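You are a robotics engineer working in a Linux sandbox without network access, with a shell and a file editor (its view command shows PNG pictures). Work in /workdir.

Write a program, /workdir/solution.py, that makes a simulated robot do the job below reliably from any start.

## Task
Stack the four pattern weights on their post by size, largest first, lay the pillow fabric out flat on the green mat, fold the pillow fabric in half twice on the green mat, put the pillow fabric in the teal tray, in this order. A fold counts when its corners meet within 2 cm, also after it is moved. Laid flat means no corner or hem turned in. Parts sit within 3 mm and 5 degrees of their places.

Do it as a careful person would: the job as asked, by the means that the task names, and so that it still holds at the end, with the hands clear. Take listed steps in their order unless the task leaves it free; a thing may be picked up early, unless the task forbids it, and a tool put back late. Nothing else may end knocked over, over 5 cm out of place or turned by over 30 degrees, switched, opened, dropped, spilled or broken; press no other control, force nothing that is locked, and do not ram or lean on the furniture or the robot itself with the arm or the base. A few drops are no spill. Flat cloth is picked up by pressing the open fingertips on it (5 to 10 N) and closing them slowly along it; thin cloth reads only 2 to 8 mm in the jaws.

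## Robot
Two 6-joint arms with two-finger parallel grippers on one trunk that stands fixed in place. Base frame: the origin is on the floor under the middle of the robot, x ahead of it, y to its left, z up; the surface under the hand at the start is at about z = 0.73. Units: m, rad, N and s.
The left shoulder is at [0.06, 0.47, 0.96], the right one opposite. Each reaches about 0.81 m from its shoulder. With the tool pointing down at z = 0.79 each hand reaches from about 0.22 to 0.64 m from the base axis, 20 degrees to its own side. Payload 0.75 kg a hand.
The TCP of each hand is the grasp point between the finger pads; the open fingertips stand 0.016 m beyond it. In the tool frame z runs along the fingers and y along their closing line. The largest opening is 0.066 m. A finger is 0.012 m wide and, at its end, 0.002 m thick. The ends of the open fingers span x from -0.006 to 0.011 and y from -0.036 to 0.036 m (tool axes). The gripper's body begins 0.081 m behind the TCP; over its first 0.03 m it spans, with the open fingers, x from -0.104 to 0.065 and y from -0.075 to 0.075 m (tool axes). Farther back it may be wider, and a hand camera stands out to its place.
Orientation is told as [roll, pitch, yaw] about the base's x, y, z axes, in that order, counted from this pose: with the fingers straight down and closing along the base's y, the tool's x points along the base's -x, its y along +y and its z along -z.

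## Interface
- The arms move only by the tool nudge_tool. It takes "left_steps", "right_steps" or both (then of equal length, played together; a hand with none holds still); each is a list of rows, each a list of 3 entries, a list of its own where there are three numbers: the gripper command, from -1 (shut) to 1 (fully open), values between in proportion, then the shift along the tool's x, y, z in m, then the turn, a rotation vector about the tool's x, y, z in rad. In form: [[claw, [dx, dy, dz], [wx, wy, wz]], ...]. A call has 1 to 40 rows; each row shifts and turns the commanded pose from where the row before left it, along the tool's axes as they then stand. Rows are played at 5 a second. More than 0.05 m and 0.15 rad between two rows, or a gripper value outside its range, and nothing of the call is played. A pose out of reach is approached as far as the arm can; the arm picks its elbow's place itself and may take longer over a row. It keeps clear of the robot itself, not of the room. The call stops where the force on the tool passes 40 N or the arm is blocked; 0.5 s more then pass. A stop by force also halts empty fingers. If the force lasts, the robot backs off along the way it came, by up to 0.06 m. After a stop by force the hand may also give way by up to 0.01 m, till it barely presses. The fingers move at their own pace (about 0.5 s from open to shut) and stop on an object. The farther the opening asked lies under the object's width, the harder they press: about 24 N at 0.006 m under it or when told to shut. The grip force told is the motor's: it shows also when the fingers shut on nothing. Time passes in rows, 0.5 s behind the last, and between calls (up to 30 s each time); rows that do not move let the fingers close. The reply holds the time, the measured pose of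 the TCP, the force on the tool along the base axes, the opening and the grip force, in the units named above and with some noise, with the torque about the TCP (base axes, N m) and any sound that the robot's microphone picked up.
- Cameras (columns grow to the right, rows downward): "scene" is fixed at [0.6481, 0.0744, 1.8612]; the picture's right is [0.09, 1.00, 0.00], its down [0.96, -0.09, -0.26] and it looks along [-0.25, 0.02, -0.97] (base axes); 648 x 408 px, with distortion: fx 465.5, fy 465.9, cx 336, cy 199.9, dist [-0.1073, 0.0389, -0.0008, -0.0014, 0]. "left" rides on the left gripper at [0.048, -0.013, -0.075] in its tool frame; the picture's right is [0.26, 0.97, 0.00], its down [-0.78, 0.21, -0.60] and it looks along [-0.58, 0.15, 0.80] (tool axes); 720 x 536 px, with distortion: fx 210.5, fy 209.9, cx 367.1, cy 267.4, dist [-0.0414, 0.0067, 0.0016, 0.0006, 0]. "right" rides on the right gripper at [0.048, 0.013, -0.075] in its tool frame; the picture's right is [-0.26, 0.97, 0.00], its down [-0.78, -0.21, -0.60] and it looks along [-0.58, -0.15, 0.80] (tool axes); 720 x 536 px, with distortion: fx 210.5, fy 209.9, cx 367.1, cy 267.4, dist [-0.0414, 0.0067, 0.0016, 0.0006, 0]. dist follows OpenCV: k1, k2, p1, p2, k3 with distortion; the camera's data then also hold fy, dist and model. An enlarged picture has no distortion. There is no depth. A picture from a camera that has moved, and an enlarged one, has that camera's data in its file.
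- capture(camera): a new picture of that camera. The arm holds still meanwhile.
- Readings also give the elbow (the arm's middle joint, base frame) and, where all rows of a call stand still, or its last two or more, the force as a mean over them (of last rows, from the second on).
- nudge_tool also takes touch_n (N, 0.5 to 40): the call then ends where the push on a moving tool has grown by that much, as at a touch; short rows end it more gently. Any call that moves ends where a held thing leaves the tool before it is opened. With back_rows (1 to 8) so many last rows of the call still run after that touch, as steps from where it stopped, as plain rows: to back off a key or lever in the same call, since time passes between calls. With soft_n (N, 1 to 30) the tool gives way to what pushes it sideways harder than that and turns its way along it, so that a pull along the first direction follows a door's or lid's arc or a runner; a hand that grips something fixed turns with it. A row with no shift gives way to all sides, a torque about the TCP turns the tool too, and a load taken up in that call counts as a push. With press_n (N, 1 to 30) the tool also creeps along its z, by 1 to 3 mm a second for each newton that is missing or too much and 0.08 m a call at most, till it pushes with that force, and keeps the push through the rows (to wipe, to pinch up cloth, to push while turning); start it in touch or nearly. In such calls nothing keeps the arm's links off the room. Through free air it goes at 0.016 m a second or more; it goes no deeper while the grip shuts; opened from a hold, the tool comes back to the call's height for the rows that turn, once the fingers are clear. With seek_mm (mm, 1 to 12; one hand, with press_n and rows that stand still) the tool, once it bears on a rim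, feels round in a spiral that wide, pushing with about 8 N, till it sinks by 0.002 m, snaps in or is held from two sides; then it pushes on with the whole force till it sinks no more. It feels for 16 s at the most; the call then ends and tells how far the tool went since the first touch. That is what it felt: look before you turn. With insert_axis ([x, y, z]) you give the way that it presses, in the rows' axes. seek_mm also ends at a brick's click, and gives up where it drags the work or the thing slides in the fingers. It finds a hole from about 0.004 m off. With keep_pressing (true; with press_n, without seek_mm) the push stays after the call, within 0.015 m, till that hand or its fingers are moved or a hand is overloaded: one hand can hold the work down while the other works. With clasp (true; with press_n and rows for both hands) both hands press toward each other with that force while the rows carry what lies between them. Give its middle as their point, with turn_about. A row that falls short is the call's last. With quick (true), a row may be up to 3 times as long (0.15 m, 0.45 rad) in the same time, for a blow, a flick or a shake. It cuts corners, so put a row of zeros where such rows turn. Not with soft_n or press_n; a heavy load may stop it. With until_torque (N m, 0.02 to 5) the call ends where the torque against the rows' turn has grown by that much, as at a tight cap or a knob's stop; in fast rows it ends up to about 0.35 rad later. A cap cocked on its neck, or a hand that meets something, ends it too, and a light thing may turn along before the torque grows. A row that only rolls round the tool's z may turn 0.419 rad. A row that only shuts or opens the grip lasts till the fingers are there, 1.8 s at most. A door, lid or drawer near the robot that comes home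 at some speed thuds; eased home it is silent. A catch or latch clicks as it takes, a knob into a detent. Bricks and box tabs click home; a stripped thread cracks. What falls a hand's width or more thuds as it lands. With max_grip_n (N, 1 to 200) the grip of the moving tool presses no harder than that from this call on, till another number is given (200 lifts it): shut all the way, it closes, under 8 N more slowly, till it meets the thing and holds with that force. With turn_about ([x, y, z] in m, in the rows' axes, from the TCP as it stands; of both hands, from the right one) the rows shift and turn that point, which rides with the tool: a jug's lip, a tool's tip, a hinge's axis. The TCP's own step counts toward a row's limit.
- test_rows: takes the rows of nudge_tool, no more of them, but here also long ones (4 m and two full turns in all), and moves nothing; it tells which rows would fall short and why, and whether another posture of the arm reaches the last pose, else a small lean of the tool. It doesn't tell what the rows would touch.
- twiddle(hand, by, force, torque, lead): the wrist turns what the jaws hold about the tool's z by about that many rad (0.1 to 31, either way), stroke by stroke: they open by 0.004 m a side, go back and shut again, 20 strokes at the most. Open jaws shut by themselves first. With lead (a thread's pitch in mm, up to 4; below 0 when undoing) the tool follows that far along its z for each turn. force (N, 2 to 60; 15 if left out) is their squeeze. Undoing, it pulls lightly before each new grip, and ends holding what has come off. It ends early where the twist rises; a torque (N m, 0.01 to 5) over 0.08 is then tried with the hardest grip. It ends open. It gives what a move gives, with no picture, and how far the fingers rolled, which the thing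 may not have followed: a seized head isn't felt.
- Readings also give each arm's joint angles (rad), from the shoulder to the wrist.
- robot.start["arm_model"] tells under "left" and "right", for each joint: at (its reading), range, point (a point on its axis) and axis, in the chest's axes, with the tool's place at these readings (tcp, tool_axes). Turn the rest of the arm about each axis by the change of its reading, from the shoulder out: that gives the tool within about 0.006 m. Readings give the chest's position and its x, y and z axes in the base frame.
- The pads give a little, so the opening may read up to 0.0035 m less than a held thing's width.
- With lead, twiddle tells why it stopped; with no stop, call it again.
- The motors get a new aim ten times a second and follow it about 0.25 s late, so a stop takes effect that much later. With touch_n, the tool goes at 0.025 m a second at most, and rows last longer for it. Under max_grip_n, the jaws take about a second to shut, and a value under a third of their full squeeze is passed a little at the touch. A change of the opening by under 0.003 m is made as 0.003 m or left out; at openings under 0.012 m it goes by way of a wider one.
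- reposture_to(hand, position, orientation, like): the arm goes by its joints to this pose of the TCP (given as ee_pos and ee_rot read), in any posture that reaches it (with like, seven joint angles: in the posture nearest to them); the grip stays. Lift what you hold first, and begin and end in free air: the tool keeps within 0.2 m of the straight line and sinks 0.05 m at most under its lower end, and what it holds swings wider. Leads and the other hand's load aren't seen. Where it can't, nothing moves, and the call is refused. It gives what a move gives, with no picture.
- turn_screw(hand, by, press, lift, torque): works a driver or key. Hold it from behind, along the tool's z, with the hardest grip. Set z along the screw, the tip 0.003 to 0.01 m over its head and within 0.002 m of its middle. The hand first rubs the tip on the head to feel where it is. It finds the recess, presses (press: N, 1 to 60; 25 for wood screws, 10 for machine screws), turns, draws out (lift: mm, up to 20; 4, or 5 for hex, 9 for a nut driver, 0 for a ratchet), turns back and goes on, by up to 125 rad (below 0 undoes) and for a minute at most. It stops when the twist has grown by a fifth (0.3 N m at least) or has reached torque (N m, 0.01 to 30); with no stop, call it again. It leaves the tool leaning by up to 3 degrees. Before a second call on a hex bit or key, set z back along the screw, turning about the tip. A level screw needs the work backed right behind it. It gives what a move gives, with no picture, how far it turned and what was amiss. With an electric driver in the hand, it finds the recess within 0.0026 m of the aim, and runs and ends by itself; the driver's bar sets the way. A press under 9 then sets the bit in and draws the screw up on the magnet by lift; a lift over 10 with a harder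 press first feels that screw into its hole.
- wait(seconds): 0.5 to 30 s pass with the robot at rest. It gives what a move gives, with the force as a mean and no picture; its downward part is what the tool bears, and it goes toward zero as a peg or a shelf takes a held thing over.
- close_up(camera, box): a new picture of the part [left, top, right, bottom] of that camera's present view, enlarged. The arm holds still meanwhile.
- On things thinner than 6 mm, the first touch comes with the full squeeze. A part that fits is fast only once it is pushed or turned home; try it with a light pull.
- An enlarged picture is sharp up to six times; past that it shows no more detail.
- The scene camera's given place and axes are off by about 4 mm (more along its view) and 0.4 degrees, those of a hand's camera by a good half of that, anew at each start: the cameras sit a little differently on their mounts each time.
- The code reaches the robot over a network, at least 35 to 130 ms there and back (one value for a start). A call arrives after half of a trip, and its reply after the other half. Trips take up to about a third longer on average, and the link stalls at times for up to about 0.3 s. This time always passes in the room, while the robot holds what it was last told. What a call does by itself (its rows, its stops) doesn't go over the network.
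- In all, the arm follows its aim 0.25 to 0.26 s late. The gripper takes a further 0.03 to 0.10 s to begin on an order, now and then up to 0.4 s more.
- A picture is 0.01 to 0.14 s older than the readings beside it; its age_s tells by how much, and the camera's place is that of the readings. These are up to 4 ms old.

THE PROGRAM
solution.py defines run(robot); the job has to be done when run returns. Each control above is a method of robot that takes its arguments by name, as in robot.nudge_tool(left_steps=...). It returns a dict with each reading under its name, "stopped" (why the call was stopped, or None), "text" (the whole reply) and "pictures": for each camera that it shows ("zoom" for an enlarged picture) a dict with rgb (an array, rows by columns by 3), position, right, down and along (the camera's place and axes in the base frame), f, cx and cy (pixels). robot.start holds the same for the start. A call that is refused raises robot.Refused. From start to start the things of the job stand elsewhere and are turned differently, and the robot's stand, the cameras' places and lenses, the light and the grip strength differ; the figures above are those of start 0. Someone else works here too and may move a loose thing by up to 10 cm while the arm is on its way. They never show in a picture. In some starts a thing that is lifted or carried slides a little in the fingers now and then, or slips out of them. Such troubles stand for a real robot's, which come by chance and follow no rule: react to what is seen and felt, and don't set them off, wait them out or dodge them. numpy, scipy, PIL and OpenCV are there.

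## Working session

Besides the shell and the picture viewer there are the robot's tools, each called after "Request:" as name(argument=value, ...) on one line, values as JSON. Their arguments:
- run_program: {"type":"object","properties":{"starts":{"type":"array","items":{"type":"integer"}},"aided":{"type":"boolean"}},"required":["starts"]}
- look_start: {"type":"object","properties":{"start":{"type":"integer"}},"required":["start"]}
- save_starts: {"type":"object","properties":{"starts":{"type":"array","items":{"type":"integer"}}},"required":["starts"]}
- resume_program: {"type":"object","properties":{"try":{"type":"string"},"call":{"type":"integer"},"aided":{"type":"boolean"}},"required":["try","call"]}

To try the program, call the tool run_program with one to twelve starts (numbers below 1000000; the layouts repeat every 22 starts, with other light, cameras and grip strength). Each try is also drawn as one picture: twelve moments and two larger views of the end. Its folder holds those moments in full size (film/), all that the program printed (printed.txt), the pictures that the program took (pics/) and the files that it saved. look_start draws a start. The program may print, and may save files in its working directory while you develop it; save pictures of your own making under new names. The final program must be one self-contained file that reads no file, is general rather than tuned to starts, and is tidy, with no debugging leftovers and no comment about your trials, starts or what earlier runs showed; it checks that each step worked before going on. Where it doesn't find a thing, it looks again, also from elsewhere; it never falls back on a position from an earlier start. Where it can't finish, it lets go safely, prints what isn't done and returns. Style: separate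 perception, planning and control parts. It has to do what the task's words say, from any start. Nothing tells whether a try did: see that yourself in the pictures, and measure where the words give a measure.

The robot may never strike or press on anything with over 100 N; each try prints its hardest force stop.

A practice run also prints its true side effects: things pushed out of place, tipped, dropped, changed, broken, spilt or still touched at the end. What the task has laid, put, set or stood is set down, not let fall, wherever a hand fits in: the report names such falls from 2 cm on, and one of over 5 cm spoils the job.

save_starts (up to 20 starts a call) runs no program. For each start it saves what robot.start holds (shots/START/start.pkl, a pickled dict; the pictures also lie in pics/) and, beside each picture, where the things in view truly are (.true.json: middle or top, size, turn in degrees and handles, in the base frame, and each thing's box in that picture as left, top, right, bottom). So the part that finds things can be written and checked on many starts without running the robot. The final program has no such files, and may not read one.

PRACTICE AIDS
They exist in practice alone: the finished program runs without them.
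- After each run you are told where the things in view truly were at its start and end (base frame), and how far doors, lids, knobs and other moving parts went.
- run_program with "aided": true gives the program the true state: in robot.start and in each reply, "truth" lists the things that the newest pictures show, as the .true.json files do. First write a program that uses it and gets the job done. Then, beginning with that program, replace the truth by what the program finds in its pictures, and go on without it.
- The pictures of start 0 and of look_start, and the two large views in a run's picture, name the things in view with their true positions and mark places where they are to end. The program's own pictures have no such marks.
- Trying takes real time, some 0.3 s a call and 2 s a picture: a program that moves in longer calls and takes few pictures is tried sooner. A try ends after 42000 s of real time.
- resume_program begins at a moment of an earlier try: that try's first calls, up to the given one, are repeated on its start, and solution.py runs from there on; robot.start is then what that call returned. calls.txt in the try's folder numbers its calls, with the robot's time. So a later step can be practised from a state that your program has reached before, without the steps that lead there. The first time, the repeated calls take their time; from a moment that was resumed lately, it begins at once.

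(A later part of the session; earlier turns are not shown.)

```bash
cd /workdir; cat src/40_fabric_plan.py src/50_rig.py src/55_hands.py src/60_calib.py
```

```text
# How far behind a tip of the fabric the jaws shut, how wide they open for it, how far to the left
# of the tip's middle line they shut, and the angle from that line to the pleat that they raise.
Bite = namedtuple("Bite", "depth opening aside slant", defaults=(0.0, 0.0))


def plan_bite(arm, tip, bite, later, obstacles):
    """The pose in which to pinch a tip whose middle line will later be turned to another bearing."""
    place = tip.place + bite.depth * tip.inward + bite.aside * leftward(tip.inward)
    outward = bearing(arm.outward(place))
    swing = wrapped(later - bearing(tip.inward))
    twist = min((wrapped(bearing(tip.inward) + bite.slant + half - outward) for half in (0, np.pi)),
                key=lambda option: max(abs(option), abs(option + swing)))
    return plan_pinch(arm, place, heading(outward + twist), bite.opening, obstacles)


def plan_pinch(arm, place, facing, opening, obstacles, twist=1.2):
    """The pose in which to pinch the fabric at a place; None if the hand cannot get there."""
    pose, cost = hand_pose(arm, above(place), facing, obstacles, opening, twist, level=True)
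    return raised(pose, 0.001 + 0.004 * abs(pose.axes[2, 0])) if cost < 10 else None


def plan_spot(mat, obstacles):
    """Where the flat fabric is to lie: on the mat, near the robot, and clear of what stands around."""
    edge = np.linspace(-0.5, 0.5, 12)
    rim = np.array([part for t in edge for part in ((t, -0.5), (t, 0.5), (0.5, t))]) * FABRIC_SIZE

    def cost(spot):
        free = clearance(obstacles, above(spot.place(rim))).min()
        elbow_room = clearance([thing for thing in obstacles if thing.height > 0.02], above(spot.corners))
        return (30 * max(0.012 - free, 0) + 30 * max(0.012 - mat.depth(spot.corners).min(), 0)
                + 30 * np.sum(np.maximum(0.09 - elbow_room, 0) ** 2) + abs(spot.middle[0] - 0.46) + 3 * spot.yaw ** 2)

    return min((Rectangle(mat.place((x, y)), FABRIC_SIZE, mat.yaw + yaw) for x, y, yaw in product(
        np.arange(-0.04, 0.041, 0.01), np.arange(-0.05, 0.051, 0.005), np.arange(-0.2, 0.21, 0.04))), key=cost)


def trailing_corner(seen, trail, held):
    """Of the tips that trailed as the fabric was laid down, the one farthest from a held place.

    What trails has hung lowest before, so it is a true corner."""
    tips = [tip for tip in seen.tips() if tip.angle < 2.2 and (tip.place - seen.middle) @ trail > 0.05]
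    return max(tips or [seen.tip_toward(trail)], key=lambda tip: length(tip.place - held) + tip.place @ trail)


def hold_poses(arms, grips, points, toward_body, obstacles, lean=0.0):
    """Poses for both hands that hold an edge by a left and a right point.

    grips: each hand's facing, counted from the middle line of the tip that it holds.
    toward_body: how far these lines are turned from along the edge, away from the robot."""
    along = bearing(points[0] - points[1])
    poses = {}
    for hand, point in zip(HANDS, points):
        outward = bearing(arms[hand].outward(point))
        inward = bearing(-SIDE[hand] * heading(along + SIDE[hand] * toward_body))
        facing = heading(outward + np.clip(wrapped(inward + grips[hand] - outward), -2.4, 2.4))
        poses[hand] = hand_pose(arms[hand], point, facing, obstacles, FULL_OPENING, 0.3,
                                lean=-SIDE[hand] * lean * heading(along))[0]
    return poses


def in_step(stations):
    """Turn a list of poses for each hand into each hand's list of poses."""
    return {hand: [station[hand] for station in stations] for hand in stations[0]}


def edge_points(spot, ahead, span, height):
    """The left and right end of an edge that is held across a spot, some way ahead of its middle."""
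    return above(spot.place([(ahead, span / 2), (ahead, -span / 2)]), height)


def landing(drop, height):
    """For fabric that hangs down by a drop: how far short of its place and how high the held edge
    goes on the way down, so that the rest trails out behind it."""
    return [(drop + 0.05, drop + 0.04), (drop + 0.05, drop + 0.015), (0.78 * drop, 0.78 * drop), (0.03, 0.02 + height), (0.0, height)]


# ========================================================================= control

class Rig:
    """The robot, moved by true fingertip poses and seen through calibrated cameras."""

    ROWS_A_SECOND = 5
    ROWS_A_CALL = 40
    # Friction leaves each joint about this far behind its command (rad), and weight this far beyond.
    LAG = np.array([0.003, 0.010, 0.008, 0.002, 0.003, 0.004])
    DROOP = np.array([0.0, 0.010, 0.008, 0.0, 0.0, 0.0])

    def __init__(self, robot):
        self.robot = robot
        self.reading = start = robot.start
        chest = Pose(np.array(start["chest position"]), np.array(start["chest axes"]).T)
        self.arms = {hand: ArmModel(start["arm_model"][hand], chest) for hand in HANDS}
        self.scene = View(start["pictures"]["scene"])
        self.command = {hand: self.read_pose(hand) for hand in HANDS}
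        self.aim = {hand: self.angles(hand) for hand in HANDS}
        self.lead = {hand: np.zeros(6) for hand in HANDS}
        self.jaws = {hand: FULL_OPENING for hand in HANDS}
        self.adrift = set(HANDS)
        for hand, arm in self.arms.items():
            tool, camera = self.read_pose(hand), View(start["pictures"][hand]).pose
            arm.mount = Pose((camera.point - tool.point) @ tool.axes - FINGERTIP, tool.axes.T @ camera.axes)

    # ---- readings

    def read_pose(self, hand):
        axes = Rotation.from_euler("xyz", self.reading[hand + "_ee_rot"]).as_matrix() @ TOOL_DOWN
        return Pose(np.array(self.reading[hand + "_ee_pos"]), axes)

    def angles(self, hand):
        """The joint angles, refined by the pose reading, which has more digits."""
        arm = self.arms[hand]
        told = np.array(self.reading[hand + "_joint angles"])[arm.JOINTS]
        refined, miss = arm.solve(self.read_pose(hand), told, arm.read_pose, ease=0.0)
        return refined if miss < 3e-4 else told

    def tip(self, hand):
        return self.arms[hand].tip_pose(self.angles(hand))

    def goal(self, hand):
        """The fingertip pose last asked for."""
        return self.arms[hand].tip_pose(self.aim[hand])

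    def opening(self, hand):
        return self.reading[hand + "_opening"]

    def holds(self, hand):
        return self.jaws[hand] < self.opening(hand) - 0.0012

    def push(self, hand):
        """How hard the hand bears down."""
        return self.reading[hand + "_wrist_force"][2]

    # ---- cameras

    def hand_view(self, hand):
        view = View(self.robot.capture(camera=hand)["pictures"][hand])
        view.pose = self.arms[hand].camera_pose(self.angles(hand))
        return view

    def scene_view(self, around=None):
        """A picture of the whole scene, or an enlarged one of the part around some points."""
        if around is None:
            view = View(self.robot.capture(camera="scene")["pictures"]["scene"])
        else:
            view = View(self.robot.close_up(camera="scene", box=self.scene.box_around(around))["pictures"]["zoom"])
        view.pose = self.scene.pose
        return view

    # ---- motion

    def move(self, paths, speed=0.2, jaws=None, rest=0, **options):
        """Lead the fingertips of one or both hands through poses, in step; False if stopped on the way."""
        paths = {hand: [path] if isinstance(path, Pose) else list(path) for hand, path in paths.items()}
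        tracks = {hand: [self.aim[hand]] for hand in paths}
        for goals in zip(*paths.values()):
            legs = {hand: (self.arms[hand].tip_pose(tracks[hand][-1]), goal) for hand, goal in zip(paths, goals)}
            count = max(max(length(end.point - begin.point) * self.ROWS_A_SECOND / speed,
                            length(turn_vector(begin.axes.T @ end.axes)) / 0.125, 1) for begin, end in legs.values())
            count = int(np.ceil(count - 0.05))
            for (hand, leg), step in product(legs.items(), range(1, count + 1)):
                tracks[hand].append(self.arms[hand].solve(blend(*leg, step / count), tracks[hand][-1])[0])
        return self.follow({hand: track[1:] + track[-1:] * rest for hand, track in tracks.items()}, jaws, **options)

    def steer(self, hand, pose, speed=0.06):
        """Move to a pose, aiming past it by as much as the hand has missed its last goal."""
        goal, tip = self.goal(hand), self.tip(hand)
        miss = np.clip(goal.point - tip.point, -0.006, 0.006)
        return self.move({hand: Pose(pose.point + miss, pose.axes)}, speed)

    def set_jaws(self, jaws, rows=1, rest=0, **options):
        """Open or shut the jaws, evenly over some rows, with the arms still."""
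        return self.play({hand: [self.command[hand]] * (rows + rest) for hand in jaws}, jaws, rows, **options)

    def follow(self, tracks, jaws=None, **options):
        """Play joint tracks, commanding each joint ahead of its aim by what friction holds it back."""
        for hand in sorted(self.adrift.intersection(tracks)):
            self.anchor(hand)
        commands = {hand: [] for hand in tracks}
        for hand, track in tracks.items():
            for angles in track:
                self.lead[hand] = np.clip(self.lead[hand] + 3 * (angles - self.aim[hand]), -self.LAG, self.LAG)
                self.aim[hand] = angles
                commands[hand].append(self.arms[hand].read_pose(angles + self.lead[hand] - self.DROOP))
        return self.play(commands, jaws or {}, **options)

    def anchor(self, hand):
        """Rows are relative to a command that is unknown at first and after a stop: set it outright."""
        pose = self.arms[hand].read_pose(self.aim[hand] - self.DROOP)
        if pose.point[2] > TABLE_Z + 0.045:
            orientation = Rotation.from_matrix(pose.axes @ TOOL_DOWN).as_euler("xyz")
            try:
                self.reading = self.robot.reposture_to(hand=hand, position=pose.point.tolist(),
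                                                       orientation=orientation.tolist(),
                                                       like=self.reading[hand + "_joint angles"])
            except self.robot.Refused:
                return
            self.command[hand] = pose
            self.adrift.discard(hand)

    def play(self, commands, jaws, jaw_rows=None, **options):
        """Go through commanded TCP poses; False if stopped by force.

        Soft things that settle in the jaws also end a call, so the rest is then played on."""
        total = len(next(iter(commands.values())))
        widths = {hand: np.interp(np.arange(total) + 1, [0, jaw_rows or total],
                                  [self.jaws[hand], jaws.get(hand, self.jaws[hand])]) for hand in commands}
        self.jaws.update(jaws)
        done = 0
        while done < total:
            rows, origins = self.rows_for(commands, widths, done)
            self.reading = self.robot.nudge_tool(**rows, **options)
            if not self.reading["stopped"]:
                done = origins[-1] + 1
                continue
            log('STOP', self.reading["stopped"])  #dev
            self.adrift.update(commands)
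            for hand in commands:
                self.command[hand] = self.arms[hand].read_pose(self.angles(hand) - self.DROOP)
            settled = re.search(r"row (\d+).*left the tool", self.reading["text"])
            if not settled:
                for hand in commands:
                    self.aim[hand], self.lead[hand] = self.angles(hand), np.zeros(6)
                return False
            done = origins[min(int(settled[1]), len(origins)) - 1]
        return True

    def rows_for(self, commands, widths, first):
        """The rows of one call, from a given pose on, and the pose that each row leads toward."""
        rows, origins = {hand + "_steps": [] for hand in commands}, []
        for index in range(first, len(next(iter(commands.values())))):
            legs = {hand: (self.command[hand], poses[index]) for hand, poses in commands.items()}
            parts = 1 + int(max(max(length(end.point - begin.point) / 0.0495,
                                    length(turn_vector(begin.axes.T @ end.axes)) / 0.149)
                                for begin, end in legs.values()))
            if len(origins) + parts > self.ROWS_A_CALL:
                break
            origins += [index] * parts
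            for (hand, leg), part in product(legs.items(), range(1, parts + 1)):
                last, pose = self.command[hand], blend(*leg, part / parts)
                rows[hand + "_steps"].append([float(np.clip(2 * widths[hand][index] / FULL_OPENING - 1, -1, 1)),
                                              ((pose.point - last.point) @ last.axes).round(7).tolist(),
                                              turn_vector(last.axes.T @ pose.axes).round(7).tolist()])
                self.command[hand] = pose
        return rows, origins


def travel(rig, poses, opening=None, rest=0):
    """Go over everything on the table to above the given poses."""
    paths = {}
    for hand, pose in poses.items():
        paths[hand] = [end if end.point[2] > TABLE_Z + TRAVEL_HEIGHT else Pose(above(end.point, TRAVEL_HEIGHT), end.axes)
                       for end in (rig.goal(hand), pose)]
    return rig.move(paths, speed=0.23, jaws=None if opening is None else dict.fromkeys(poses, opening), rest=rest)


def press_down(rig, hand, pose):
    """Set the open fingertips on the table with a light push."""
    rig.move({hand: raised(pose, 0.015)})
    depth = 0.002
    for _ in range(4):
        arrived = rig.move({hand: raised(pose, -depth)}, speed=0.06)
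        where(rig, hand)  #dev
        lack = PINCH_PUSH - rig.push(hand)
        if not arrived or -7 < lack < 3:
            return
        depth += lack / 2500


def pinch_up(rig, hand, pose):
    """Pinch fabric and lift it a little; tells whether the hand has got it."""
    press_down(rig, hand, pose)
    rig.hand_view(hand)  #dev
    rig.set_jaws({hand: 0.0})
    where(rig, hand)  #dev
    rig.move({hand: raised(pose, 0.03)}, speed=0.1)
    log('PINCHED', hand, rig.opening(hand)); rig.hand_view(hand)  #dev
    return rig.holds(hand)


def let_go(rig, hands, opening=RELEASE_OPENING):
    """Open the jaws and draw the fingers straight up."""
    rig.set_jaws(dict.fromkeys(hands, opening))
    rig.move({hand: raised(rig.goal(hand), 0.07) for hand in hands})


# ============================================================================= job

def park(rig, hands=HANDS):
    """Take the hands up and to the sides, out of the scene camera's view of the table."""
    paths = {}
    for hand in hands:
        arm, now = rig.arms[hand], rig.goal(hand)
        facing = heading(-SIDE[hand] * 1.2)
        end = Pose(above(arm.shoulder[:2] + 0.27 * facing, 0.27), hand_axes(facing))
        halfway = blend(now, end, 0.3)
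        paths[hand] = [Pose(np.r_[halfway.point[:2], max(halfway.point[2], TABLE_Z + 0.18)], halfway.axes), end]
    rig.move(paths, speed=0.23)


def calibrate(rig):
    """Find the mat, and correct the scene camera and both arms against its grid."""
    park(rig)
    where(rig)  #dev
    mat = find_mat(rig.scene_view())
    if mat is None:
        raise StepFailed("the green mat is not to be seen")
    for _ in range(3):
        view = rig.scene_view(above(mat.grown(0.02).corners))
        pose = camera_pose_on_mat(view, mat)
        if pose is not None:
            pose = match_mat_outline(view, mat, pose)
            log('scene', mat, pose.point - rig.scene.pose.point, np.degrees(turn_vector(pose.axes @ rig.scene.pose.axes.T)))  #dev
            rig.scene.pose = pose
            break
    # Forward and sideways place, height, the hand's turn away from the arm's line, and its lean.
    stations = [(0.42, 0.16, 0.26, 0.2, 0.2), (0.35, 0.13, 0.06, 0.7, 0.0), (0.45, 0.13, 0.05, 1.3, 0.3),
                (0.55, 0.15, 0.10, 0.6, 0.6), (0.58, 0.24, 0.13, -0.3, 0.25), (0.50, 0.34, 0.14, -1.1, 0.0),
                (0.36, 0.34, 0.13, -1.0, 0.0), (0.33, 0.20, 0.10, -0.4, 0.3), (0.44, 0.16, 0.05, -0.9, 0.5),
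                (0.36, 0.16, 0.14, 0.0, 0.1)]
    for x, y, height, twist, lean in stations:
        goals = {}
        for hand, arm in rig.arms.items():
            place = np.array([x, SIDE[hand] * y])
            outward = arm.outward(place)
            facing = heading(bearing(outward) + SIDE[hand] * twist)
            goals[hand] = Pose(above(place, height), hand_axes(facing, lean, outward))
        rig.move(goals, rest=1)
        for h in HANDS: log('lag', h, 1000 * (rig.angles(h) - rig.aim[h]), 1000 * rig.lead[h], rig.aim[h])  #dev
        for hand, arm in rig.arms.items():
            view = rig.hand_view(hand)
            pose = camera_pose_on_mat(view, mat, far_off=not arm.sightings)
            log(hand, pose and ((1000 * (pose.point - view.pose.point)).round(1), np.degrees(turn_vector(pose.axes @ view.pose.axes.T)).round(2)))  #dev
            if pose is not None:
                arm.calibrate(rig.angles(hand), pose)
    if min(len(arm.sightings) for arm in rig.arms.values()) < 4:
        raise StepFailed("the hands' cameras cannot make out the mat's grid")
    KEEP['mat'] = tuple(mat); KEEP['off'] = np.r_[mat.middle - Spy.truth['green mat']['top'][:2], 0] if Spy.truth else np.zeros(3)  #dev
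    return mat
```

```bash
cd /workdir; cat src/65_weights.py src/75_fabric.py dev.py
```

```text
def survey(rig, table):
    """Find the post, the trays and the basket, or see where they have got to."""
    for _ in range(3):
        view = rig.scene_view()
        table.see_post(view)
        guesses = {name: (vessel.outline.middle, 0.12) for name, vessel in table.vessels.items()}
        if len(guesses) < len(VESSELS):
            guesses = {"teal tray": (teal_patch(view), 0.08), "basket": (fabric_middle(view), 0.08),
                       "weight tray": (table.post, 0.35)}
        for name, (near, spread) in guesses.items():
            if near is not None:
                table.see_vessel(view, name, near, spread)
        if table.post is not None and len(table.vessels) == len(VESSELS):
            return
    raise StepFailed("the post, the trays and the basket are not all to be seen")


def seek_weight(rig, table, diameter):
    """Find a weight with the scene camera: first in its tray, then in ever wider rings around it."""
    park(rig, ["right"])
    survey(rig, table)
    tray = table.vessels["weight tray"].outline
    for near in [tray.middle] + [tray.middle + radius * heading(angle) for radius in (0.2, 0.4)
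                                 for angle in np.arange(-1.6, 1.7, 0.16 / radius)]:
        view = rig.scene_view(above(Rectangle(near, np.full(2, 0.3), 0.0).corners))
        if diameter in [size for size in WEIGHT_DIAMETERS if size <= diameter and table.see_weight(view, size, near, 0.14)]:
            return
    raise StepFailed("a pattern weight is not to be seen")


def take_weight(rig, table, diameter):
    """Grip a weight after a close look at it; tells the pose of the grip, or None if there was none."""
    arm, opening = rig.arms["right"], min(diameter + 0.014, FULL_OPENING)
    for _ in range(3):
        expected, pose = table.weights[diameter], plan_weight_grasp(arm, table, diameter, opening)
        travel(rig, {"right": pose}, opening)
        rig.move({"right": raised(pose, 0.075)}, rest=1)
        view = rig.hand_view("right")
        if not table.see_weight(view, diameter, expected, 0.12):
            return None
        if length(table.weights[diameter] - expected) < 0.012:
            break
    pose = plan_weight_grasp(arm, table, diameter, opening)
    rig.steer("right", raised(pose, 0.02), 0.15)
    where(rig, 'right')  #dev
    rig.steer("right", pose)
    where(rig, 'right'); log('grasp', pose.point)  #dev
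    rig.set_jaws({"right": 0.0})
    where(rig, 'right')  #dev
    if abs(rig.opening("right") - diameter + 0.001) > 0.004:
        let_go(rig, ["right"], opening)
        return None
    return pose


def sight_post(rig, table, diameter):
    """From beside the post, see where it stands and how the weight sits in the hand.

    Tells the way from the weight's hole to the fingertips; None if either is not to be seen."""
    arm = rig.arms["right"]
    for _ in range(3):
        aside = leftward(arm.outward(table.post))
        aside *= np.copysign(0.065, (rig.goal("right").point[:2] - table.post) @ aside)
        travel(rig, {"right": Pose(above(table.post + aside), plan_threading(arm, table.post))}, rest=1)
        view, tip = rig.hand_view("right"), rig.tip("right").point
        hole, score = max((find_weight(view, diameter, tip, 0.02, tip[2] - TABLE_Z - under, 0.0003)
                           for under in WEIGHT_UNDER_TIPS + np.arange(-0.003, 0.0061, 0.001)), key=lambda fit: fit[1])
        log('hole', hole - tip[:2], score, off_truth(diameter, hole), [round(find_weight(view, diameter, tip, 0.02, tip[2] - TABLE_Z - u, 0.0003)[1], 2) for u in np.arange(0.001, 0.009, 0.001)], tip[2])  #dev
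        if not rig.holds("right") or score < 0.4:
            return None
        expected, seen = table.post, find_post(view, table.post, 0.13)
        if seen is None:
            park(rig, ["right"])
            survey(rig, table)
            continue
        table.post = seen
        if length(seen - expected) < 0.012:
            return tip[:2] - hole
    return None


def thread_weight(rig, table, diameter, seat):
    """Slide the held weight down the post to its seat; False if it does not go on."""
    offset = sight_post(rig, table, diameter)
    if offset is None:
        return False
    pose = Pose(above(table.post + offset, WEIGHT_UNDER_TIPS), rig.goal("right").axes)

    def lower_to(height, speed=0.05):
        rig.steer("right", raised(pose, height), speed)
        log('lower', (1000 * (rig.tip('right').point - raised(pose, height).point)).round(1), rig.reading['right_wrist_force'])  #dev
        return rig.holds("right") and rig.tip("right").point[2] - raised(pose, height).point[2] < 0.0035

    lower_to(POST_HEIGHT + 0.022, 0.15)
    for gap in (0.013, 0.007, 0.003):
        lower_to(POST_HEIGHT + gap)
    if not all(lower_to(height) for height in np.linspace(POST_HEIGHT - 0.006, seat + 0.001, 4)):
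        return False
    seen = find_post(rig.hand_view("right"), table.post, 0.02)
    return seen is not None and length(seen - table.post) < 0.008


def is_stacked(rig, table, diameter, seat):
    """Look down on the post for a weight at its seat."""
    travel(rig, {"right": Pose(above(table.post), plan_threading(rig.arms["right"], table.post))}, FULL_OPENING, rest=1)
    view = rig.hand_view("right")
    post = find_post(view, table.post, 0.13)
    if post is None:
        return False
    table.post = post
    middle, score = find_disc(view, post, 0.01, [diameter], seat + WEIGHT_THICKNESS, 0.0005)
    log('NOTE', f'stack {1000 * length(middle - post):.1f} {score:.2f}')  #dev
    return score > 0.5 and length(middle - post) < 0.003


def stack_weight(rig, table, diameter, seat):
    opening = min(diameter + 0.012, FULL_OPENING)
    for attempt in range(6):
        if attempt or diameter not in table.weights:
            seek_weight(rig, table, diameter)
        grasp = take_weight(rig, table, diameter)
        if grasp is None:
            continue
        if not thread_weight(rig, table, diameter, seat) and rig.holds("right"):
            log('NOTE back')  #dev
            travel(rig, {"right": grasp})
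            rig.move({"right": raised(grasp, 0.002)}, speed=0.1)
        let_go(rig, ["right"], opening)
        if is_stacked(rig, table, diameter, seat):
            return
    raise StepFailed("a pattern weight does not go on the post")


def stack_weights(rig, table):
    for level, diameter in enumerate(WEIGHT_DIAMETERS):
        stack_weight(rig, table, diameter, POST_BASE_HEIGHT + level * WEIGHT_THICKNESS)


def look_at_fabric(rig, mat):
    """The fabric's silhouette on and around the mat."""
    top = TopView(rig.scene_view(above(mat.grown(0.05).corners)), mat.middle, 0.36, 0.001, 0.002)
    patches = fabric_patches(top)
    if not patches:
        raise StepFailed("the fabric is not to be seen")
    seen = Silhouette(top, patches[0])
    fab(); log('   seen', round(seen.area, 4), seen.box)  #dev
    return seen


def draw_out(rig, spot, hand):
    """Hang the fabric from one hand and trail its lower end on the mat."""
    arm, start = rig.arms[hand], rig.goal(hand)
    first = arm.within(np.array([spot.middle[0] - 0.04, -0.15 * SIDE[hand]]), 0.7)
    last = first + (0.0, 0.43 * SIDE[hand])
    rig.move({hand: [reaching(arm, above(start.point, 0.15), facing_of(start)),
                     reaching(arm, above(arm.within(start.point, 0.58), 0.56)),
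                     reaching(arm, above(first, 0.55))]}, speed=0.24, rest=2)
    rig.move({hand: [reaching(arm, above(first, 0.51)), reaching(arm, above((2 * first + last) / 3, 0.43)),
                     reaching(arm, above(last, 0.2))]})


GRIPS = {}


def take_tip(rig, hand, tip, bites, later, obstacles):
    """Pinch a tip of the fabric, after a close look at it, with one bite after another till it holds."""
    for bite in bites:
        pose = plan_bite(rig.arms[hand], tip, bite, later, obstacles)
        if pose is None:
            log('NOTE unreachable', hand, tip.place.round(2))  #dev
            return False
        travel(rig, {hand: pose}, bite.opening)
        before = tip  #dev
        tip = tip_near(rig.hand_view(hand), tip) or tip
        log('BITE', hand, tuple(bite), before, tip)  #dev
        pose = plan_bite(rig.arms[hand], tip, bite, later, obstacles) or pose
        if pinch_up(rig, hand, pose):
            GRIPS[hand] = bearing(facing_of(pose)) - bearing(tip.inward)
            return True
        let_go(rig, [hand])
    return False


def span_of(rig):
    return float(length(rig.goal("left").point - rig.goal("right").point))


def hang_up(rig, spot, span, height, toward_body, obstacles, leader=None):
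    """Lift the fabric with both hands till it hangs free over its spot.

    leader: a hand that rises first, so that a flap lying across the held hem falls off it."""
    held = np.array([rig.goal(hand).point for hand in HANDS])
    end = edge_points(spot, 0.0, span, height)
    if leader:
        rise = np.sqrt(max(span_of(rig) ** 2 - 0.17 ** 2, 0.0))
        halfway = edge_points(spot, 0.0, 0.17, 0.1) + np.outer([hand == leader for hand in HANDS], rise * UP)
    else:
        halfway = above((3 * held + end) / 4, 0.15)
    rig.move(in_step([hold_poses(rig.arms, GRIPS, halfway, toward_body, obstacles, lean=0.6 if leader else 0.2),
                      hold_poses(rig.arms, GRIPS, end, toward_body, obstacles, lean=0.3)]))


def lay_down(rig, spot, end, way, span, drop, height, toward_body, obstacles):
    rig.move(in_step([hold_poses(rig.arms, GRIPS, edge_points(spot, end - way * short, span, level), toward_body, obstacles,
                                 lean=0.3 * level / drop) for short, level in landing(drop, height)]))
    where(rig); [rig.hand_view(h) for h in HANDS]  #dev
    return all(rig.holds(hand) for hand in HANDS)


def draw_taut(rig, limit):
    """Part the hands bit by bit till the fabric holds them back; tells the span at which it is just taut."""
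    def lag():
        return span_of(rig) - length(rig.tip("left").point - rig.tip("right").point)

    def part(by):
        step = unit(rig.goal("left").point - rig.goal("right").point) * by / 2
        rig.move({hand: Pose(rig.goal(hand).point + SIDE[hand] * step, rig.goal(hand).axes) for hand in HANDS})

    lags = []
    while span_of(rig) < limit and (len(lags) < 2 or lags[-1] < min(lags) + 0.006):
        part(0.014)
        lags.append(lag())
    log('lags', np.array(lags) * 1000)  #dev
    part(-max(lag(), 0) - 0.004)
    return span_of(rig)




# ---------------------------------------------------------------- development hooks
import pickle, time, base64, zlib, traceback
np.set_printoptions(precision=4, suppress=True, linewidth=220)
_LOG = open('log.txt', 'w'); _VIEWS = []; _T0 = time.time()
def log(*a): print(f'[{Spy.n} {Spy.t:.0f}s {time.time()-_T0:.0f}r]', *a, file=_LOG, flush=True)
class Spy:
    n = 0; t = 0.; truth = {}; rig = None; states = {}
    def __init__(s, robot): s._r = robot; s.start = robot.start; s.Refused = robot.Refused; Spy.truth = {t['name']: t for t in robot.start.get('truth', [])}
    def __getattr__(s, name):
        def call(**kw):
            Spy.n += 1
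            r = getattr(s._r, name)(**kw); Spy.t = r.get('t', Spy.t)
            Spy.truth.update({t['name']: t for t in r.get('truth', [])})
            extra = [l for l in r['text'].split('\n') if not l.startswith(('t:', 'left_', 'right_', 'chest', 'left joints', 'right joints', 'taken')) and 'of its own' not in l]
            if extra: log('   >>', name, extra)
            if Spy.rig is not None:
                d = {k: v for k, v in Spy.rig.__dict__.items() if k in ('command', 'aim', 'lead', 'jaws', 'reading', 'adrift')}
                if 't' in r: d['reading'] = r
                d['reading'] = {k: v for k, v in d['reading'].items() if k not in ('pictures', 'truth', 'text', 'arm_model')}
                d['command'] = {h: tuple(p) for h, p in d['command'].items()}
                Spy.states[Spy.n] = pickle.dumps(d)
            return r
        return call
def _spy_view(name):
    plain = getattr(Rig, name)
    def f(self, *a, **k):
        v = plain(self, *a, **k)
        _VIEWS.append(dict(n=Spy.n, kind=name, hand=a[0] if a and isinstance(a[0], str) else None, pose=tuple(v.pose), focal=v.focal, centre=v.centre, distortion=v.distortion,
                           png=cv2.imencode('.png', v.rgb)[1], tips={h: tuple(self.tip(h)) for h in HANDS}, opening={h: self.opening(h) for h in HANDS}, truth=dict(Spy.truth)))
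        return v
    setattr(Rig, name, f)
_spy_view('hand_view'); _spy_view('scene_view')
_plain_init = Rig.__init__
def _init(self, robot): _plain_init(self, robot); Spy.rig = self
Rig.__init__ = _init
def where(rig, *hands):
    for h in hands or HANDS:
        t, g = rig.tip(h), rig.goal(h)
        log('  ', h, t.point, 'err', (1000 * (t.point - g.point)).round(1), np.degrees(turn_vector(t.axes @ g.axes.T)).round(1), 'F', rig.reading[h + '_wrist_force'], 'o', rig.opening(h), 'q', rig.angles(h).round(2))
def fab():
    f = Spy.truth.get('pillow fabric')
    if f: log('   fabric', f['own_corners'], 'open', f['lies_open'], 'top', f['top_z'], {k: v for k, v in f.items() if k not in ('name', 'corners', 'own_corners', 'lies_open', 'top_z', 'centre')}); return np.array(f['own_corners'])
def off_truth(name, p):
    name = {0.058: 'large', 0.05: 'medium', 0.042: 'small', 0.034: 'tiny'}[name] + ' pattern weight' if not isinstance(name, str) else {'basket': 'remnant basket', 'weight tray': 'pattern weight tray'}.get(name, name)
    if name in Spy.truth and 'off' in KEEP: return 'off', (1000 * (p - KEEP['off'][:2] - Spy.truth[name]['centre'][:2])).round(1).tolist(), Spy.truth[name]['centre'][2]
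KEEP = {}
def restore(robot):
    D = pickle.loads(zlib.decompress(base64.b64decode(STATE)))
    key = lambda r: np.r_[r['t'], r['left_ee_pos'], r['right_ee_pos']]
    d = min(D, key=lambda d: np.abs(key(pickle.loads(d['state'])['reading']) - key(robot.start)).sum()); Spy.which = D.index(d) if 0 else [x is d for x in D].index(True)
    log('resumed', d['name'], d['n'], key(pickle.loads(d['state'])['reading']) - key(robot.start))
    real = robot.start; robot.start = d['start']
    for p in robot.start['pictures'].values(): p['rgb'] = np.zeros(p['rgb'], np.uint8)
    rig = Rig(robot); rig.__dict__.update(pickle.loads(d['state'])); rig.command = {h: Pose(*p) for h, p in rig.command.items()}
    for h in HANDS: rig.arms[h].errors = d['errors'][h]
    rig.scene.pose = Pose(*d['scene']); Spy.n = d['n']; KEEP.update(d['keep'])
    return rig, Rectangle(*KEEP['mat'])
def run(robot):
    spy = Spy(robot)
    try: main(spy)
    except BaseException: log(traceback.format_exc()); print(traceback.format_exc()[-600:])
    rig = Spy.rig; st = dict(spy.start); st['pictures'] = {c: {**p, 'rgb': p['rgb'].shape} for c, p in st['pictures'].items()}
    pickle.dump(dict(start=st, states=Spy.states, errors={h: rig.arms[h].errors for h in HANDS}, scene=tuple(rig.scene.pose), keep=KEEP), open('state.pkl', 'wb'))
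    pickle.dump(_VIEWS, open('views.pkl', 'wb')); log('end')
FOCALS=[465,328,323,335,377,316,358,452,301,287,336,358,420,373,321,294,409,330,454,510,494,323]
def variant(rig, starts):
    return int(np.argmin([abs(FOCALS[s] + 0.5 - rig.scene.focal[0]) for s in starts]))
def true_obstacles():
    out = []; off = KEEP['off'][:2]
    for name, size, h in (('teal tray', None, 0.04), ('remnant basket', None, 0.06), ('pattern weight tray', None, 0.012), ('weight post', 0.088, 0.012), ('weight post', 0.05, 0.084)):
        t = Spy.truth.get(name)
        if t: out.append(Obstacle(Rectangle.around(Rectangle(np.array(t['centre'][:2]) + off, np.array([size, size] if size else t['size'][:2]), 0 if size else np.radians(t['yaw'])).corners), h))
        else: log('no truth of', name)
    return out
def gaps():
    C = np.array(Spy.truth['pillow fabric']['own_corners']); D = 1000 * length(C[:, None] - C[None]); log('   GAPS', [int(D[a, b]) for a, b in ((0, 1), (1, 2), (2, 3), (3, 0), (0, 2), (1, 3))])
```

```bash
cd /workdir; cat xb.py xf.py e13.py e17.py
```

```text
Q=np.pi/4
def held_corners(rig):
    C=np.array(Spy.truth['pillow fabric']['own_corners'])+KEEP['off']
    return ' '.join(f"{h[0]}{np.argmin(d)}:{1000*d.min():.0f}" for h in HANDS for d in [length(C-rig.tip(h).point)])
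def sweep(rig,dirs,opening,dist,rise=0.0):
    rig.set_jaws(dict.fromkeys(dirs,opening))
    P={h:Pose(rig.goal(h).point+np.r_[dist*unit(d),rise],rig.goal(h).axes) for h,d in dirs.items()}
    rig.move({h:[p,raised(p,0.07)] for h,p in P.items()},speed=0.1)
def begin(robot,insets=(0.05,0.06,0.08)):
    rig=Rig(robot); mat=calibrate(rig); v=variant(rig,STARTS)
    park(rig); rig.scene_view()
    off=np.r_[mat.middle-Spy.truth['green mat']['top'][:2],0]; KEEP['off']=off
    rig.scene_view(above(np.array([[0.25,0.15],[0.8,0.6]])))
    obstacles=true_obstacles(); spot=plan_spot(mat,obstacles); log(spot,'variant',v)
    L=rig.arms['left']; C=fab()+off
    d=unit((C.mean(0)-C[2])[:2])
    for inset in insets:
        P=hand_pose(L,above(C[2][:2]+inset*d,0.006),d,twist=1.5,level=True)[0]
        travel(rig,{'left':P},0.04); rig.move({'left':P},speed=0.12); KEEP['v']=v; shut(rig,'left'); rig.move({'left':raised(P,0.09)}); rig.hand_view('left'); log('PINCHED left',rig.opening('left'))
        if Spy.truth['pillow fabric']['top_z']>0.8: break
    GRIPS['left']=0.8
    return rig,mat,v,obstacles,spot
def stretch(rig,limit):
    s=draw_taut(rig,limit); rig.hand_view('left'); rig.hand_view('right'); fab(); log('NOTE',round(s,3),held_corners(rig)); return s
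def later(h,tb): return -SIDE[h]*2*Q+SIDE[h]*tb
def cg():
    C=np.array(Spy.truth['pillow fabric']['own_corners']); log('NOTE',str((1000*(C-[*C[0,:2],0.73])).round().astype(int).tolist()).replace(' ',''))
def fold1(rig,mat,obstacles,spot,end=-0.135):
    seen=look_at_fabric(rig,mat); c=[t.place for t in seen.corners()]
    b=seen.box; ahead,across=b.axes.T
    for h,m in (('right',(c[0]+c[1])/2),('left',(c[2]+c[3])/2)):
        m=seen.rim[np.argmin(length(seen.rim-m))]
        P=plan_pinch(rig.arms[h],m-SIDE[h]*0.02*across,-SIDE[h]*across,0.05,obstacles,0.3)
        travel(rig,{h:P},0.05); press_down(rig,h,P); rig.set_jaws({h:0.002}); log('PINCHED',h,rig.opening(h)); GRIPS[h]=0
    s=span_of(rig)
    rig.move({h:raised(rig.goal(h),0.2) for h in HANDS})
    lay_down(rig,spot,end,-1,s,0.135,0.01,0,obstacles)
    sweep(rig,dict.fromkeys(HANDS,-spot.axes[:,0]),0.04,0.015); park(rig); seen=look_at_fabric(rig,mat); gaps(); cg()
    return seen
def scoop_axes(arm,place,inward,lean):
    facing=leftward(inward)*np.sign(leftward(inward)@arm.outward(place))
    for extra in np.arange(0,0.8,0.05):
        A=hand_axes(facing,lean,inward); A=A@turn([0,-extra,0])
        if arm.overreach(above(place-0.015*inward),A)<-0.005: break
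    log('scoop extra',extra); return A
def finger_at(place,height,A,inward,opening):
    y=A[:,1]*np.sign(A[:2,1]@inward)
    return Pose(above(place,height)+y*opening/2,A)
def scoop(rig,h,edge,inward,lean,opening,depth,final=None,ask=0.002):
    A=scoop_axes(rig.arms[h],edge,inward,lean)
    P=finger_at(edge-0.012*inward,0.001,A,inward,opening)
    travel(rig,{h:P},opening); press_down(rig,h,P); dz=rig.goal(h).point[2]-P.point[2]+0.001; rig.hand_view(h)
    if depth>-0.012: rig.move({h:finger_at(edge+depth*inward,dz,A,inward,opening)},speed=0.03); where(rig,h)
    rig.hand_view(h)
    E=finger_at(edge+(final or depth)*inward,dz,A,inward,0.002); d=length(E.point-rig.goal(h).point)
    rig.move({h:E},speed=d/1.6,jaws={h:ask},rest=0); where(rig,h); log('PINCHED',h,rig.opening(h))
    return E
def scoop2(rig,h,edge,inward,obstacles,opening=0.045,outside=0.008,tilt=0.07,lean=0.0,ask=0.0,share=1.0):
    arm=rig.arms[h]; facing=leftward(inward)*np.sign(leftward(inward)@arm.outward(edge))
    a=edge+(opening/2-outside)*inward
    P,c=hand_pose(arm,above(a),facing,obstacles,opening,0.0,level=True,lean=lean*facing); log('scoop',h,c,np.degrees(np.arccos(-P.axes[2,2])))
    A=turn(-tilt*np.r_[leftward(inward),0])@P.axes
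    P=Pose(above(a,0.001+0.004*abs(P.axes[2,0])+tilt*opening/2),A)
    travel(rig,{h:P},opening); press_down(rig,h,P); rig.hand_view(h); G=rig.goal(h)
    E=Pose(G.point+np.r_[share*opening/2*inward,-tilt*opening/2],A)
    rig.move({h:E},speed=length(E.point-G.point)/1.6,jaws={h:0.002}); where(rig,h)
    if ask<0.002: rig.set_jaws({h:ask})
    log('PINCHED',h,rig.opening(h)); rig.move({h:raised(E,0.025)}); rig.hand_view(h); cg()
def transfer(rig,mat,seen,obstacles):
    h='left'; arm=rig.arms[h]; b=seen.box; ahead,across=b.axes.T
    edge=seen.rim[np.argmin(length(seen.rim-b.place((0,b.size[1]/2))))]
    scoop2(rig,h,edge,-across,obstacles,0.05); A=hand_axes(ahead); cg()
    T=obstacles[0].outline; ta,tc=T.axes.T
    rig.move({h:Pose(above(edge,0.08),A)}); rig.hand_view(h)
    rig.move({h:Pose(above(edge,0.27),A)}); rig.hand_view(h); rig.hand_view('right'); cg()
    end=T.place((0,0.095))
    rig.move({h:[Pose(above(end-0.19*tc,0.27),hand_axes(ta))]},rest=3)
    rig.move({h:[Pose(above(end-s*tc,l),hand_axes(ta,0.5*(1-s/0.19),tc)) for s,l in ((0.19,0.21),(0.14,0.16),(0.02,0.04),(0,0.02))]}); cg(); rig.hand_view(h)
    let_go(rig,[h],0.025); park(rig); rig.scene_view(above(T.grown(0.05).corners)); cg()
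STARTS=[0,1,2,3,4,5,8,7,10,13,16,18]
def shut(rig,hand):
    ask=[0.002,0.003,0.004][KEEP['v']%3]
    t=Spy.t; rig.set_jaws({hand:ask})
    log('NOTE',f"o{1000*rig.opening(hand):.1f} F{rig.reading[hand+'_gripper_force']}")
def pinch_up(rig,hand,pose):
    press_down(rig,hand,pose); shut(rig,hand)
    rig.move({hand:raised(pose,0.04)},speed=0.1); rig.hand_view(hand)
    C=np.array(Spy.truth['pillow fabric']['own_corners'])+KEEP['off']; d=length(C-rig.tip(hand).point)
    ok=(d.min()<0.06 and C[d.argmin(),2]>0.745) or rig.opening(hand)>rig.jaws[hand]+0.0008
    log('PINCHED',hand,rig.opening(hand),rig.reading[hand+'_gripper_force'])
    if not ok: log('NOTE miss')
    return ok
def release(rig):
    for h in HANDS: press_down(rig,h,Pose(above(rig.goal(h).point,0.002),rig.goal(h).axes))
    rig.set_jaws(dict.fromkeys(HANDS,0.056),rows=5); let_go(rig,HANDS,0.056)
def spread(robot):
    rig,mat,v,obstacles,spot=begin(robot); ahead,across=spot.axes.T
    rough=[Bite(0.03,0.048,0,2*Q),Bite(0.036,0.056,0,2*Q),Bite(0.036,0.054)] if v<6 else [Bite(0.042,0.05,0,2*Q),Bite(0.036,0.056,0,2*Q),Bite(0.036,0.054)]
    draw_out(rig,spot,'left'); seen=look_at_fabric(rig,mat)
    tip=seen.tip_at(seen.rim[np.argmax(length(seen.rim-rig.goal('left').point[:2]))])
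    assert take_tip(rig,'right',tip,rough,later('right',0),obstacles)
    hang_up(rig,spot,0.39,0.36,0,obstacles); rig.hand_view('left'); log('NOTE',held_corners(rig))
    lay_down(rig,spot,-0.11,-1,0.39,0.26,0.04,0,obstacles)
    let_go(rig,['left']); park(rig,['left']); seen=look_at_fabric(rig,mat)
    assert take_tip(rig,'left',trailing_corner(seen,ahead,rig.goal('right').point[:2]),rough,later('left',-Q),obstacles)
    hang_up(rig,spot,0.35,0.38,-Q,obstacles,'left'); rig.hand_view('left'); log('NOTE',held_corners(rig))
    lay_down(rig,spot,0.13,1,0.35,0.295,0.015,-Q,obstacles)
    let_go(rig,HANDS,0.056); park(rig); seen=look_at_fabric(rig,mat); gaps()
    for way in (-1,1,-1):
        if seen.area<0.09: return
        c=seen.corners()
        for h,tip in zip(HANDS[::-1],c[1:3] if way>0 else c[::3]):
            s=SIDE[h]*way
            assert take_tip(rig,h,tip,[Bite(0.032,0.048,s*0.015,-s*Q)]+rough[1:],later(h,-way*Q),obstacles)
            if h=='right': rig.move({h:Pose(rig.goal(h).point+[0,0.03,0],rig.goal(h).axes)})
        hang_up(rig,spot,0.35,0.36,-way*Q,obstacles); rig.hand_view('left'); log('NOTE',held_corners(rig))
        lay_down(rig,spot,way*0.14,way,0.36,0.3,0.006,-way*Q,obstacles)
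        release(rig); park(rig); seen=look_at_fabric(rig,mat); gaps()
def main(robot): spread(robot)
def TC(): return np.array(Spy.truth['pillow fabric']['own_corners'])[:,:2]+KEEP['off'][:2]
def main(robot):
    rig,mat=restore(robot); rig.scene_view(); obstacles=true_obstacles(); spot=plan_spot(mat,obstacles)
    seen=look_at_fabric(rig,mat); c=[t.place for t in seen.corners()]; ahead,across=seen.box.axes.T
    sh={}
    for h,s,o in (('right',0.16,0.045),('left',0.84,0.034)):
        edge=c[0]+s*(c[3]-c[0]); edge=seen.rim[np.argmin(length(seen.rim-edge))]
        scoop2(rig,h,edge,ahead,obstacles,o,tilt=0.04,ask=0.002); sh[h]=(rig.tip(h).point[:2]-c[0])@unit(c[3]-c[0])/length(c[3]-c[0])
    log('NOTE',sh)
    rig.move({h:Pose(above([0.305,rig.goal(h).point[1]],0.15),rig.goal(h).axes) for h in HANDS}); [rig.hand_view(h) for h in HANDS]; look_at_fabric(rig,mat); C=TC()
    end={h:C[0]+sh[h]*(C[1]-C[0])-0.025*ahead for h in HANDS}
    rig.move({h:[hand_pose(rig.arms[h],above(end[h]-s*ahead,l),facing_of(rig.goal(h)))[0] for s,l in ((0.06,0.085),(0.015,0.03),(0,0.01))] for h in HANDS}); [rig.hand_view(h) for h in HANDS]; cg()
    sweep(rig,dict.fromkeys(HANDS,ahead),0.03,0.03); park(rig); seen=look_at_fabric(rig,mat); cg(); log('NOTE moved',(TC()-C)[:2].round(3).tolist())
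    h='left'; arm=rig.arms[h]; b=seen.box; ahead,across=b.axes.T
    c=seen.corners(); edge=(c[2].place+c[3].place)/2; edge=seen.rim[np.argmin(length(seen.rim-edge))]; C=TC()
    scoop2(rig,h,edge,-across,obstacles); dx=((C[1]+C[2])/2-rig.tip(h).point[:2])@ahead
    rig.move({h:hand_pose(arm,above(edge,0.21),ahead)[0]}); rig.hand_view(h); C=TC()
    end=(C[0]+C[3])/2-dx*ahead+0.025*across
    rig.move({h:[hand_pose(arm,above(end+s*across,l),ahead)[0] for s,l in ((0.08,0.11),(0.02,0.035),(0,0.012))]}); rig.hand_view(h); cg()
    sweep(rig,{h:-across},0.03,0.03); park(rig); seen=look_at_fabric(rig,mat); cg()
    transfer(rig,mat,seen,obstacles)
```

```bash
cd /workdir; cat summ.py tops.py cors.py pick.py ld.py ed.py; ls runs | tail -30
```

```text
import sys,re; sys.path.insert(0,'/workdir')
from ld import runs
for r in runs(sys.argv[1]):
    out=[]
    for l in open(f'/workdir/runs/{r}/log.txt'):
        if m:=re.search(r'PINCHED (.)\w+ (\S+)',l): out.append(f'{m[1].upper()}{1000*float(m[2]):.1f}')
        elif m:=re.search(r'^\[(\d+).* seen (\S+)',l): out.append(f'[{m[1]}:{m[2]}]')
        elif m:=re.search(r'GAPS (.*)',l): out.append(m[1].replace(' ',''))
        elif m:=re.search(r'NOTE (.*)',l): out.append('{'+m[1]+'}')
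        elif m:=re.search(r'^\[(\d+).*>>.*?(left the tool|out of reach|blocked|force)',l): out.append(f'!{m[1]}{m[2]}')
        elif re.match(r'\w*(Error|Failed|Refused)',l): out.append(l.strip()[:80])
    print(r[4:],*out)
import sys; sys.path.insert(0,'/workdir')
from ld import *
def tops(pat,first=36,w=240,last=9999,reach=0.34,out='/workdir/tmp/a.png',sel=None):
    rows=[]
    for r in runs(pat):
        mat=Rectangle(*state(r)['keep']['mat']); row=[]
        for v in views(r):
            if v.kind=='scene_view' and first<=v.n<=last:
                t=TopView(v,mat.middle,reach,reach/w); im=t.rgb.copy()
                f=v.truth.get('pillow fabric')
                if f:
                    off=mat.middle-v.truth['green mat']['top'][:2]
                    for k,c in enumerate(f['own_corners']):
                        c=np.array(c)+np.r_[off,0]; p=hit_level(v.pose.point,(c-v.pose.point)[None])[0]
                        q=tuple(int(x) for x in ((p-t.origin)/t.step)[::-1]); cv2.circle(im,q,4,(0,0,255),-1); cv2.putText(im,str(k),(q[0]+5,q[1]),0,0.9,(0,255,255),2)
                row.append((im,f"{r.split('start')[1]}:{v.n} {f['lies_open'] if f else ''}"))
        rows.append(row if sel is None else row[sel])
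    n=max(map(len,rows)); Z=(np.zeros((8,8,3),np.uint8),'')
    flat=[x for row in rows for x in row+[Z]*(n-len(row))]
    sheet([x[0] for x in flat],n*max(1,1950//(n*w)),w,labels=[x[1] for x in flat],out=out)
if __name__=='__main__': tops(sys.argv[1],*map(int,sys.argv[2:]))
import sys; sys.path.insert(0,'/workdir')
from ld import *
def cors(pat,first,last=9999,w=160,cols=12,minopen=0.0):
    ims=[];lab=[]
    for r in runs(pat):
        mat=Rectangle(*state(r)['keep']['mat'])
        for v in views(r):
            if v.kind=='scene_view' and first<=v.n<=last and v.truth['pillow fabric']['lies_open']>=minopen:
                f=v.truth['pillow fabric']; off=mat.middle-v.truth['green mat']['top'][:2]
                for k,c in enumerate(f['own_corners']):
                    c=np.array(c)+np.r_[off,0]; p=hit_level(v.pose.point,(c-v.pose.point)[None])[0]
                    t=TopView(v,p,0.06,0.0005); im=t.rgb.copy(); cv2.circle(im,(120,120),3,(0,0,255),-1)
                    ims.append(im); lab.append(f'{r[9:]}:{v.n} c{k} z{1000*(c[2]-0.73):.0f}')
    sheet(ims,cols,w,labels=lab)
if __name__=='__main__': cors(sys.argv[1],*map(eval,sys.argv[2:]))
import sys; sys.path.insert(0,'/workdir')
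from ld import *
def pick(run,items,cols,w,reach=0.27):
    ims=[];lab=[]
    for it in items:
        s,ns=it.split(':'); r=f'{run}_start{s}'; V=views(r); mat=Rectangle(*state(r)['keep']['mat'])
        for n in ns.split(','):
            a,b=(n.split('-')*2)[:2] if '-' not in n else n.split('-')
            for v in V:
                if int(a)<=v.n<=int(b):
                    if v.kind=='scene_view':
                        f=v.truth.get('pillow fabric')
                        t=TopView(v,f['centre'] if f else mat.middle,reach,reach/320); im=t.rgb.copy()
                        if f:
                            off=mat.middle-v.truth['green mat']['top'][:2]
                            for k,c in enumerate(f['own_corners']):
                                c=np.array(c)+np.r_[off,0]; p=hit_level(v.pose.point,(c-v.pose.point)[None])[0]
                                q=tuple(int(x) for x in ((p-t.origin)/t.step)[::-1]); cv2.circle(im,q,3,(0,0,255),-1); cv2.putText(im,str(k),(q[0]+5,q[1]),0,0.7,(0,255,255),2)
                        im=im[60:-60]
                    else: im=v.rgb[8:528,40:680]
                    ims.append(im); lab.append(f'{s}:{v.n} {v.hand or ""}')
    sheet(ims,cols,w,labels=lab)
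if __name__=='__main__': pick(sys.argv[1],sys.argv[3:],int(sys.argv[2]),1920//int(sys.argv[2]),float(os.environ.get('R',0.27)))
import os; os.environ['OMP_NUM_THREADS']='1'
import pickle, glob, json, sys, time
from core import *
from PIL import Image
np.set_printoptions(precision=4,suppress=True,linewidth=220)
def views(run):
    out=[]
    for d in pickle.load(open(f'/workdir/runs/{run}/views.pkl','rb')):
        v=View.__new__(View); v.__dict__.update(d); v.rgb=cv2.imdecode(d['png'],1); v.pose=Pose(*d['pose']); v.tips={h:Pose(*p) for h,p in d['tips'].items()}; v.run=run; out.append(v)
    return out
def state(run): return pickle.load(open(f'/workdir/runs/{run}/state.pkl','rb'))
def runs(pat): return sorted([os.path.basename(r) for r in glob.glob('/workdir/runs/'+pat) if os.path.exists(r+'/views.pkl')],key=lambda r:(r.split('_')[0],int(r.split('start')[1].split('_')[0])))
def start(i): return pickle.load(open(f'/workdir/shots/{i}/start.pkl','rb'))
def sheet(ims,cols,w=None,out='/workdir/tmp/a.png',labels=None):
    ims=[np.uint8(i*255) if i.dtype==bool else i for i in ims]
    ims=[np.ascontiguousarray(np.dstack([i]*3) if i.ndim==2 else i) for i in ims]
    if w: ims=[cv2.resize(i,(w,int(i.shape[0]*w/i.shape[1])),interpolation=cv2.INTER_AREA if w<i.shape[1] else cv2.INTER_CUBIC) for i in ims]
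    H=max(i.shape[0] for i in ims); W=max(i.shape[1] for i in ims); M=np.zeros((H*((len(ims)+cols-1)//cols),W*cols,3),np.uint8)
    for k,i in enumerate(ims):
        i=i.copy()
        if labels:
            for c,t in (((0,0,0),3),((255,255,0),1)): cv2.putText(i,str(labels[k]),(3,14),0,0.45,c,t,cv2.LINE_AA)
        M[H*(k//cols):H*(k//cols)+i.shape[0],W*(k%cols):W*(k%cols)+i.shape[1]]=i
    Image.fromarray(M).save(out)
def truth(i):
    T=json.load(open(glob.glob(f'/workdir/shots/{i}/pics/*scene*true.json')[0])); T=[v for v in T.values() if isinstance(v,list)][0]
    return {t['name']:t for t in T}
def rig0(i):
    class R: pass
    r=R(); r.start=start(i); return Rig(r)
def sub(path,*pairs):
    path='/workdir/'+path; s=open(path).read()
    for a,b in zip(pairs[::2],pairs[1::2]):
        assert s.count(a)==1,(path,s.count(a),a); s=s.replace(a,b)
    open(path,'w').write(s)
def redef(path,name,new=''):
    """replace a top-level def/class (or a method, when name starts with 4 spaces)"""
    import re
    path='/workdir/'+path; s=open(path).read(); ind=name[:len(name)-len(name.lstrip())]; name=name.strip()
    m=re.search(rf'^{ind}(def|class) {name}\b.*?(?=^ {{0,{len(ind)}}}\S|\Z)',s,re.S|re.M); assert m,name
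    new=new.strip('\n'); tail=m.group(0)[len(m.group(0).rstrip('\n')):]
    open(path,'w').write(s[:m.start()]+(new+tail if new else '')+s[m.end():])
016_start6
016_start7
017_start0
017_start1
017_start10
017_start13
017_start16
017_start18
017_start2
017_start3
017_start4
017_start5
017_start6
017_start7
018_start0
018_start1
018_start10
018_start13
018_start16
018_start18
018_start2
018_start3
018_start4
018_start5
018_start7
018_start8
019_start8
020_start8
021_start8
022_start8
```

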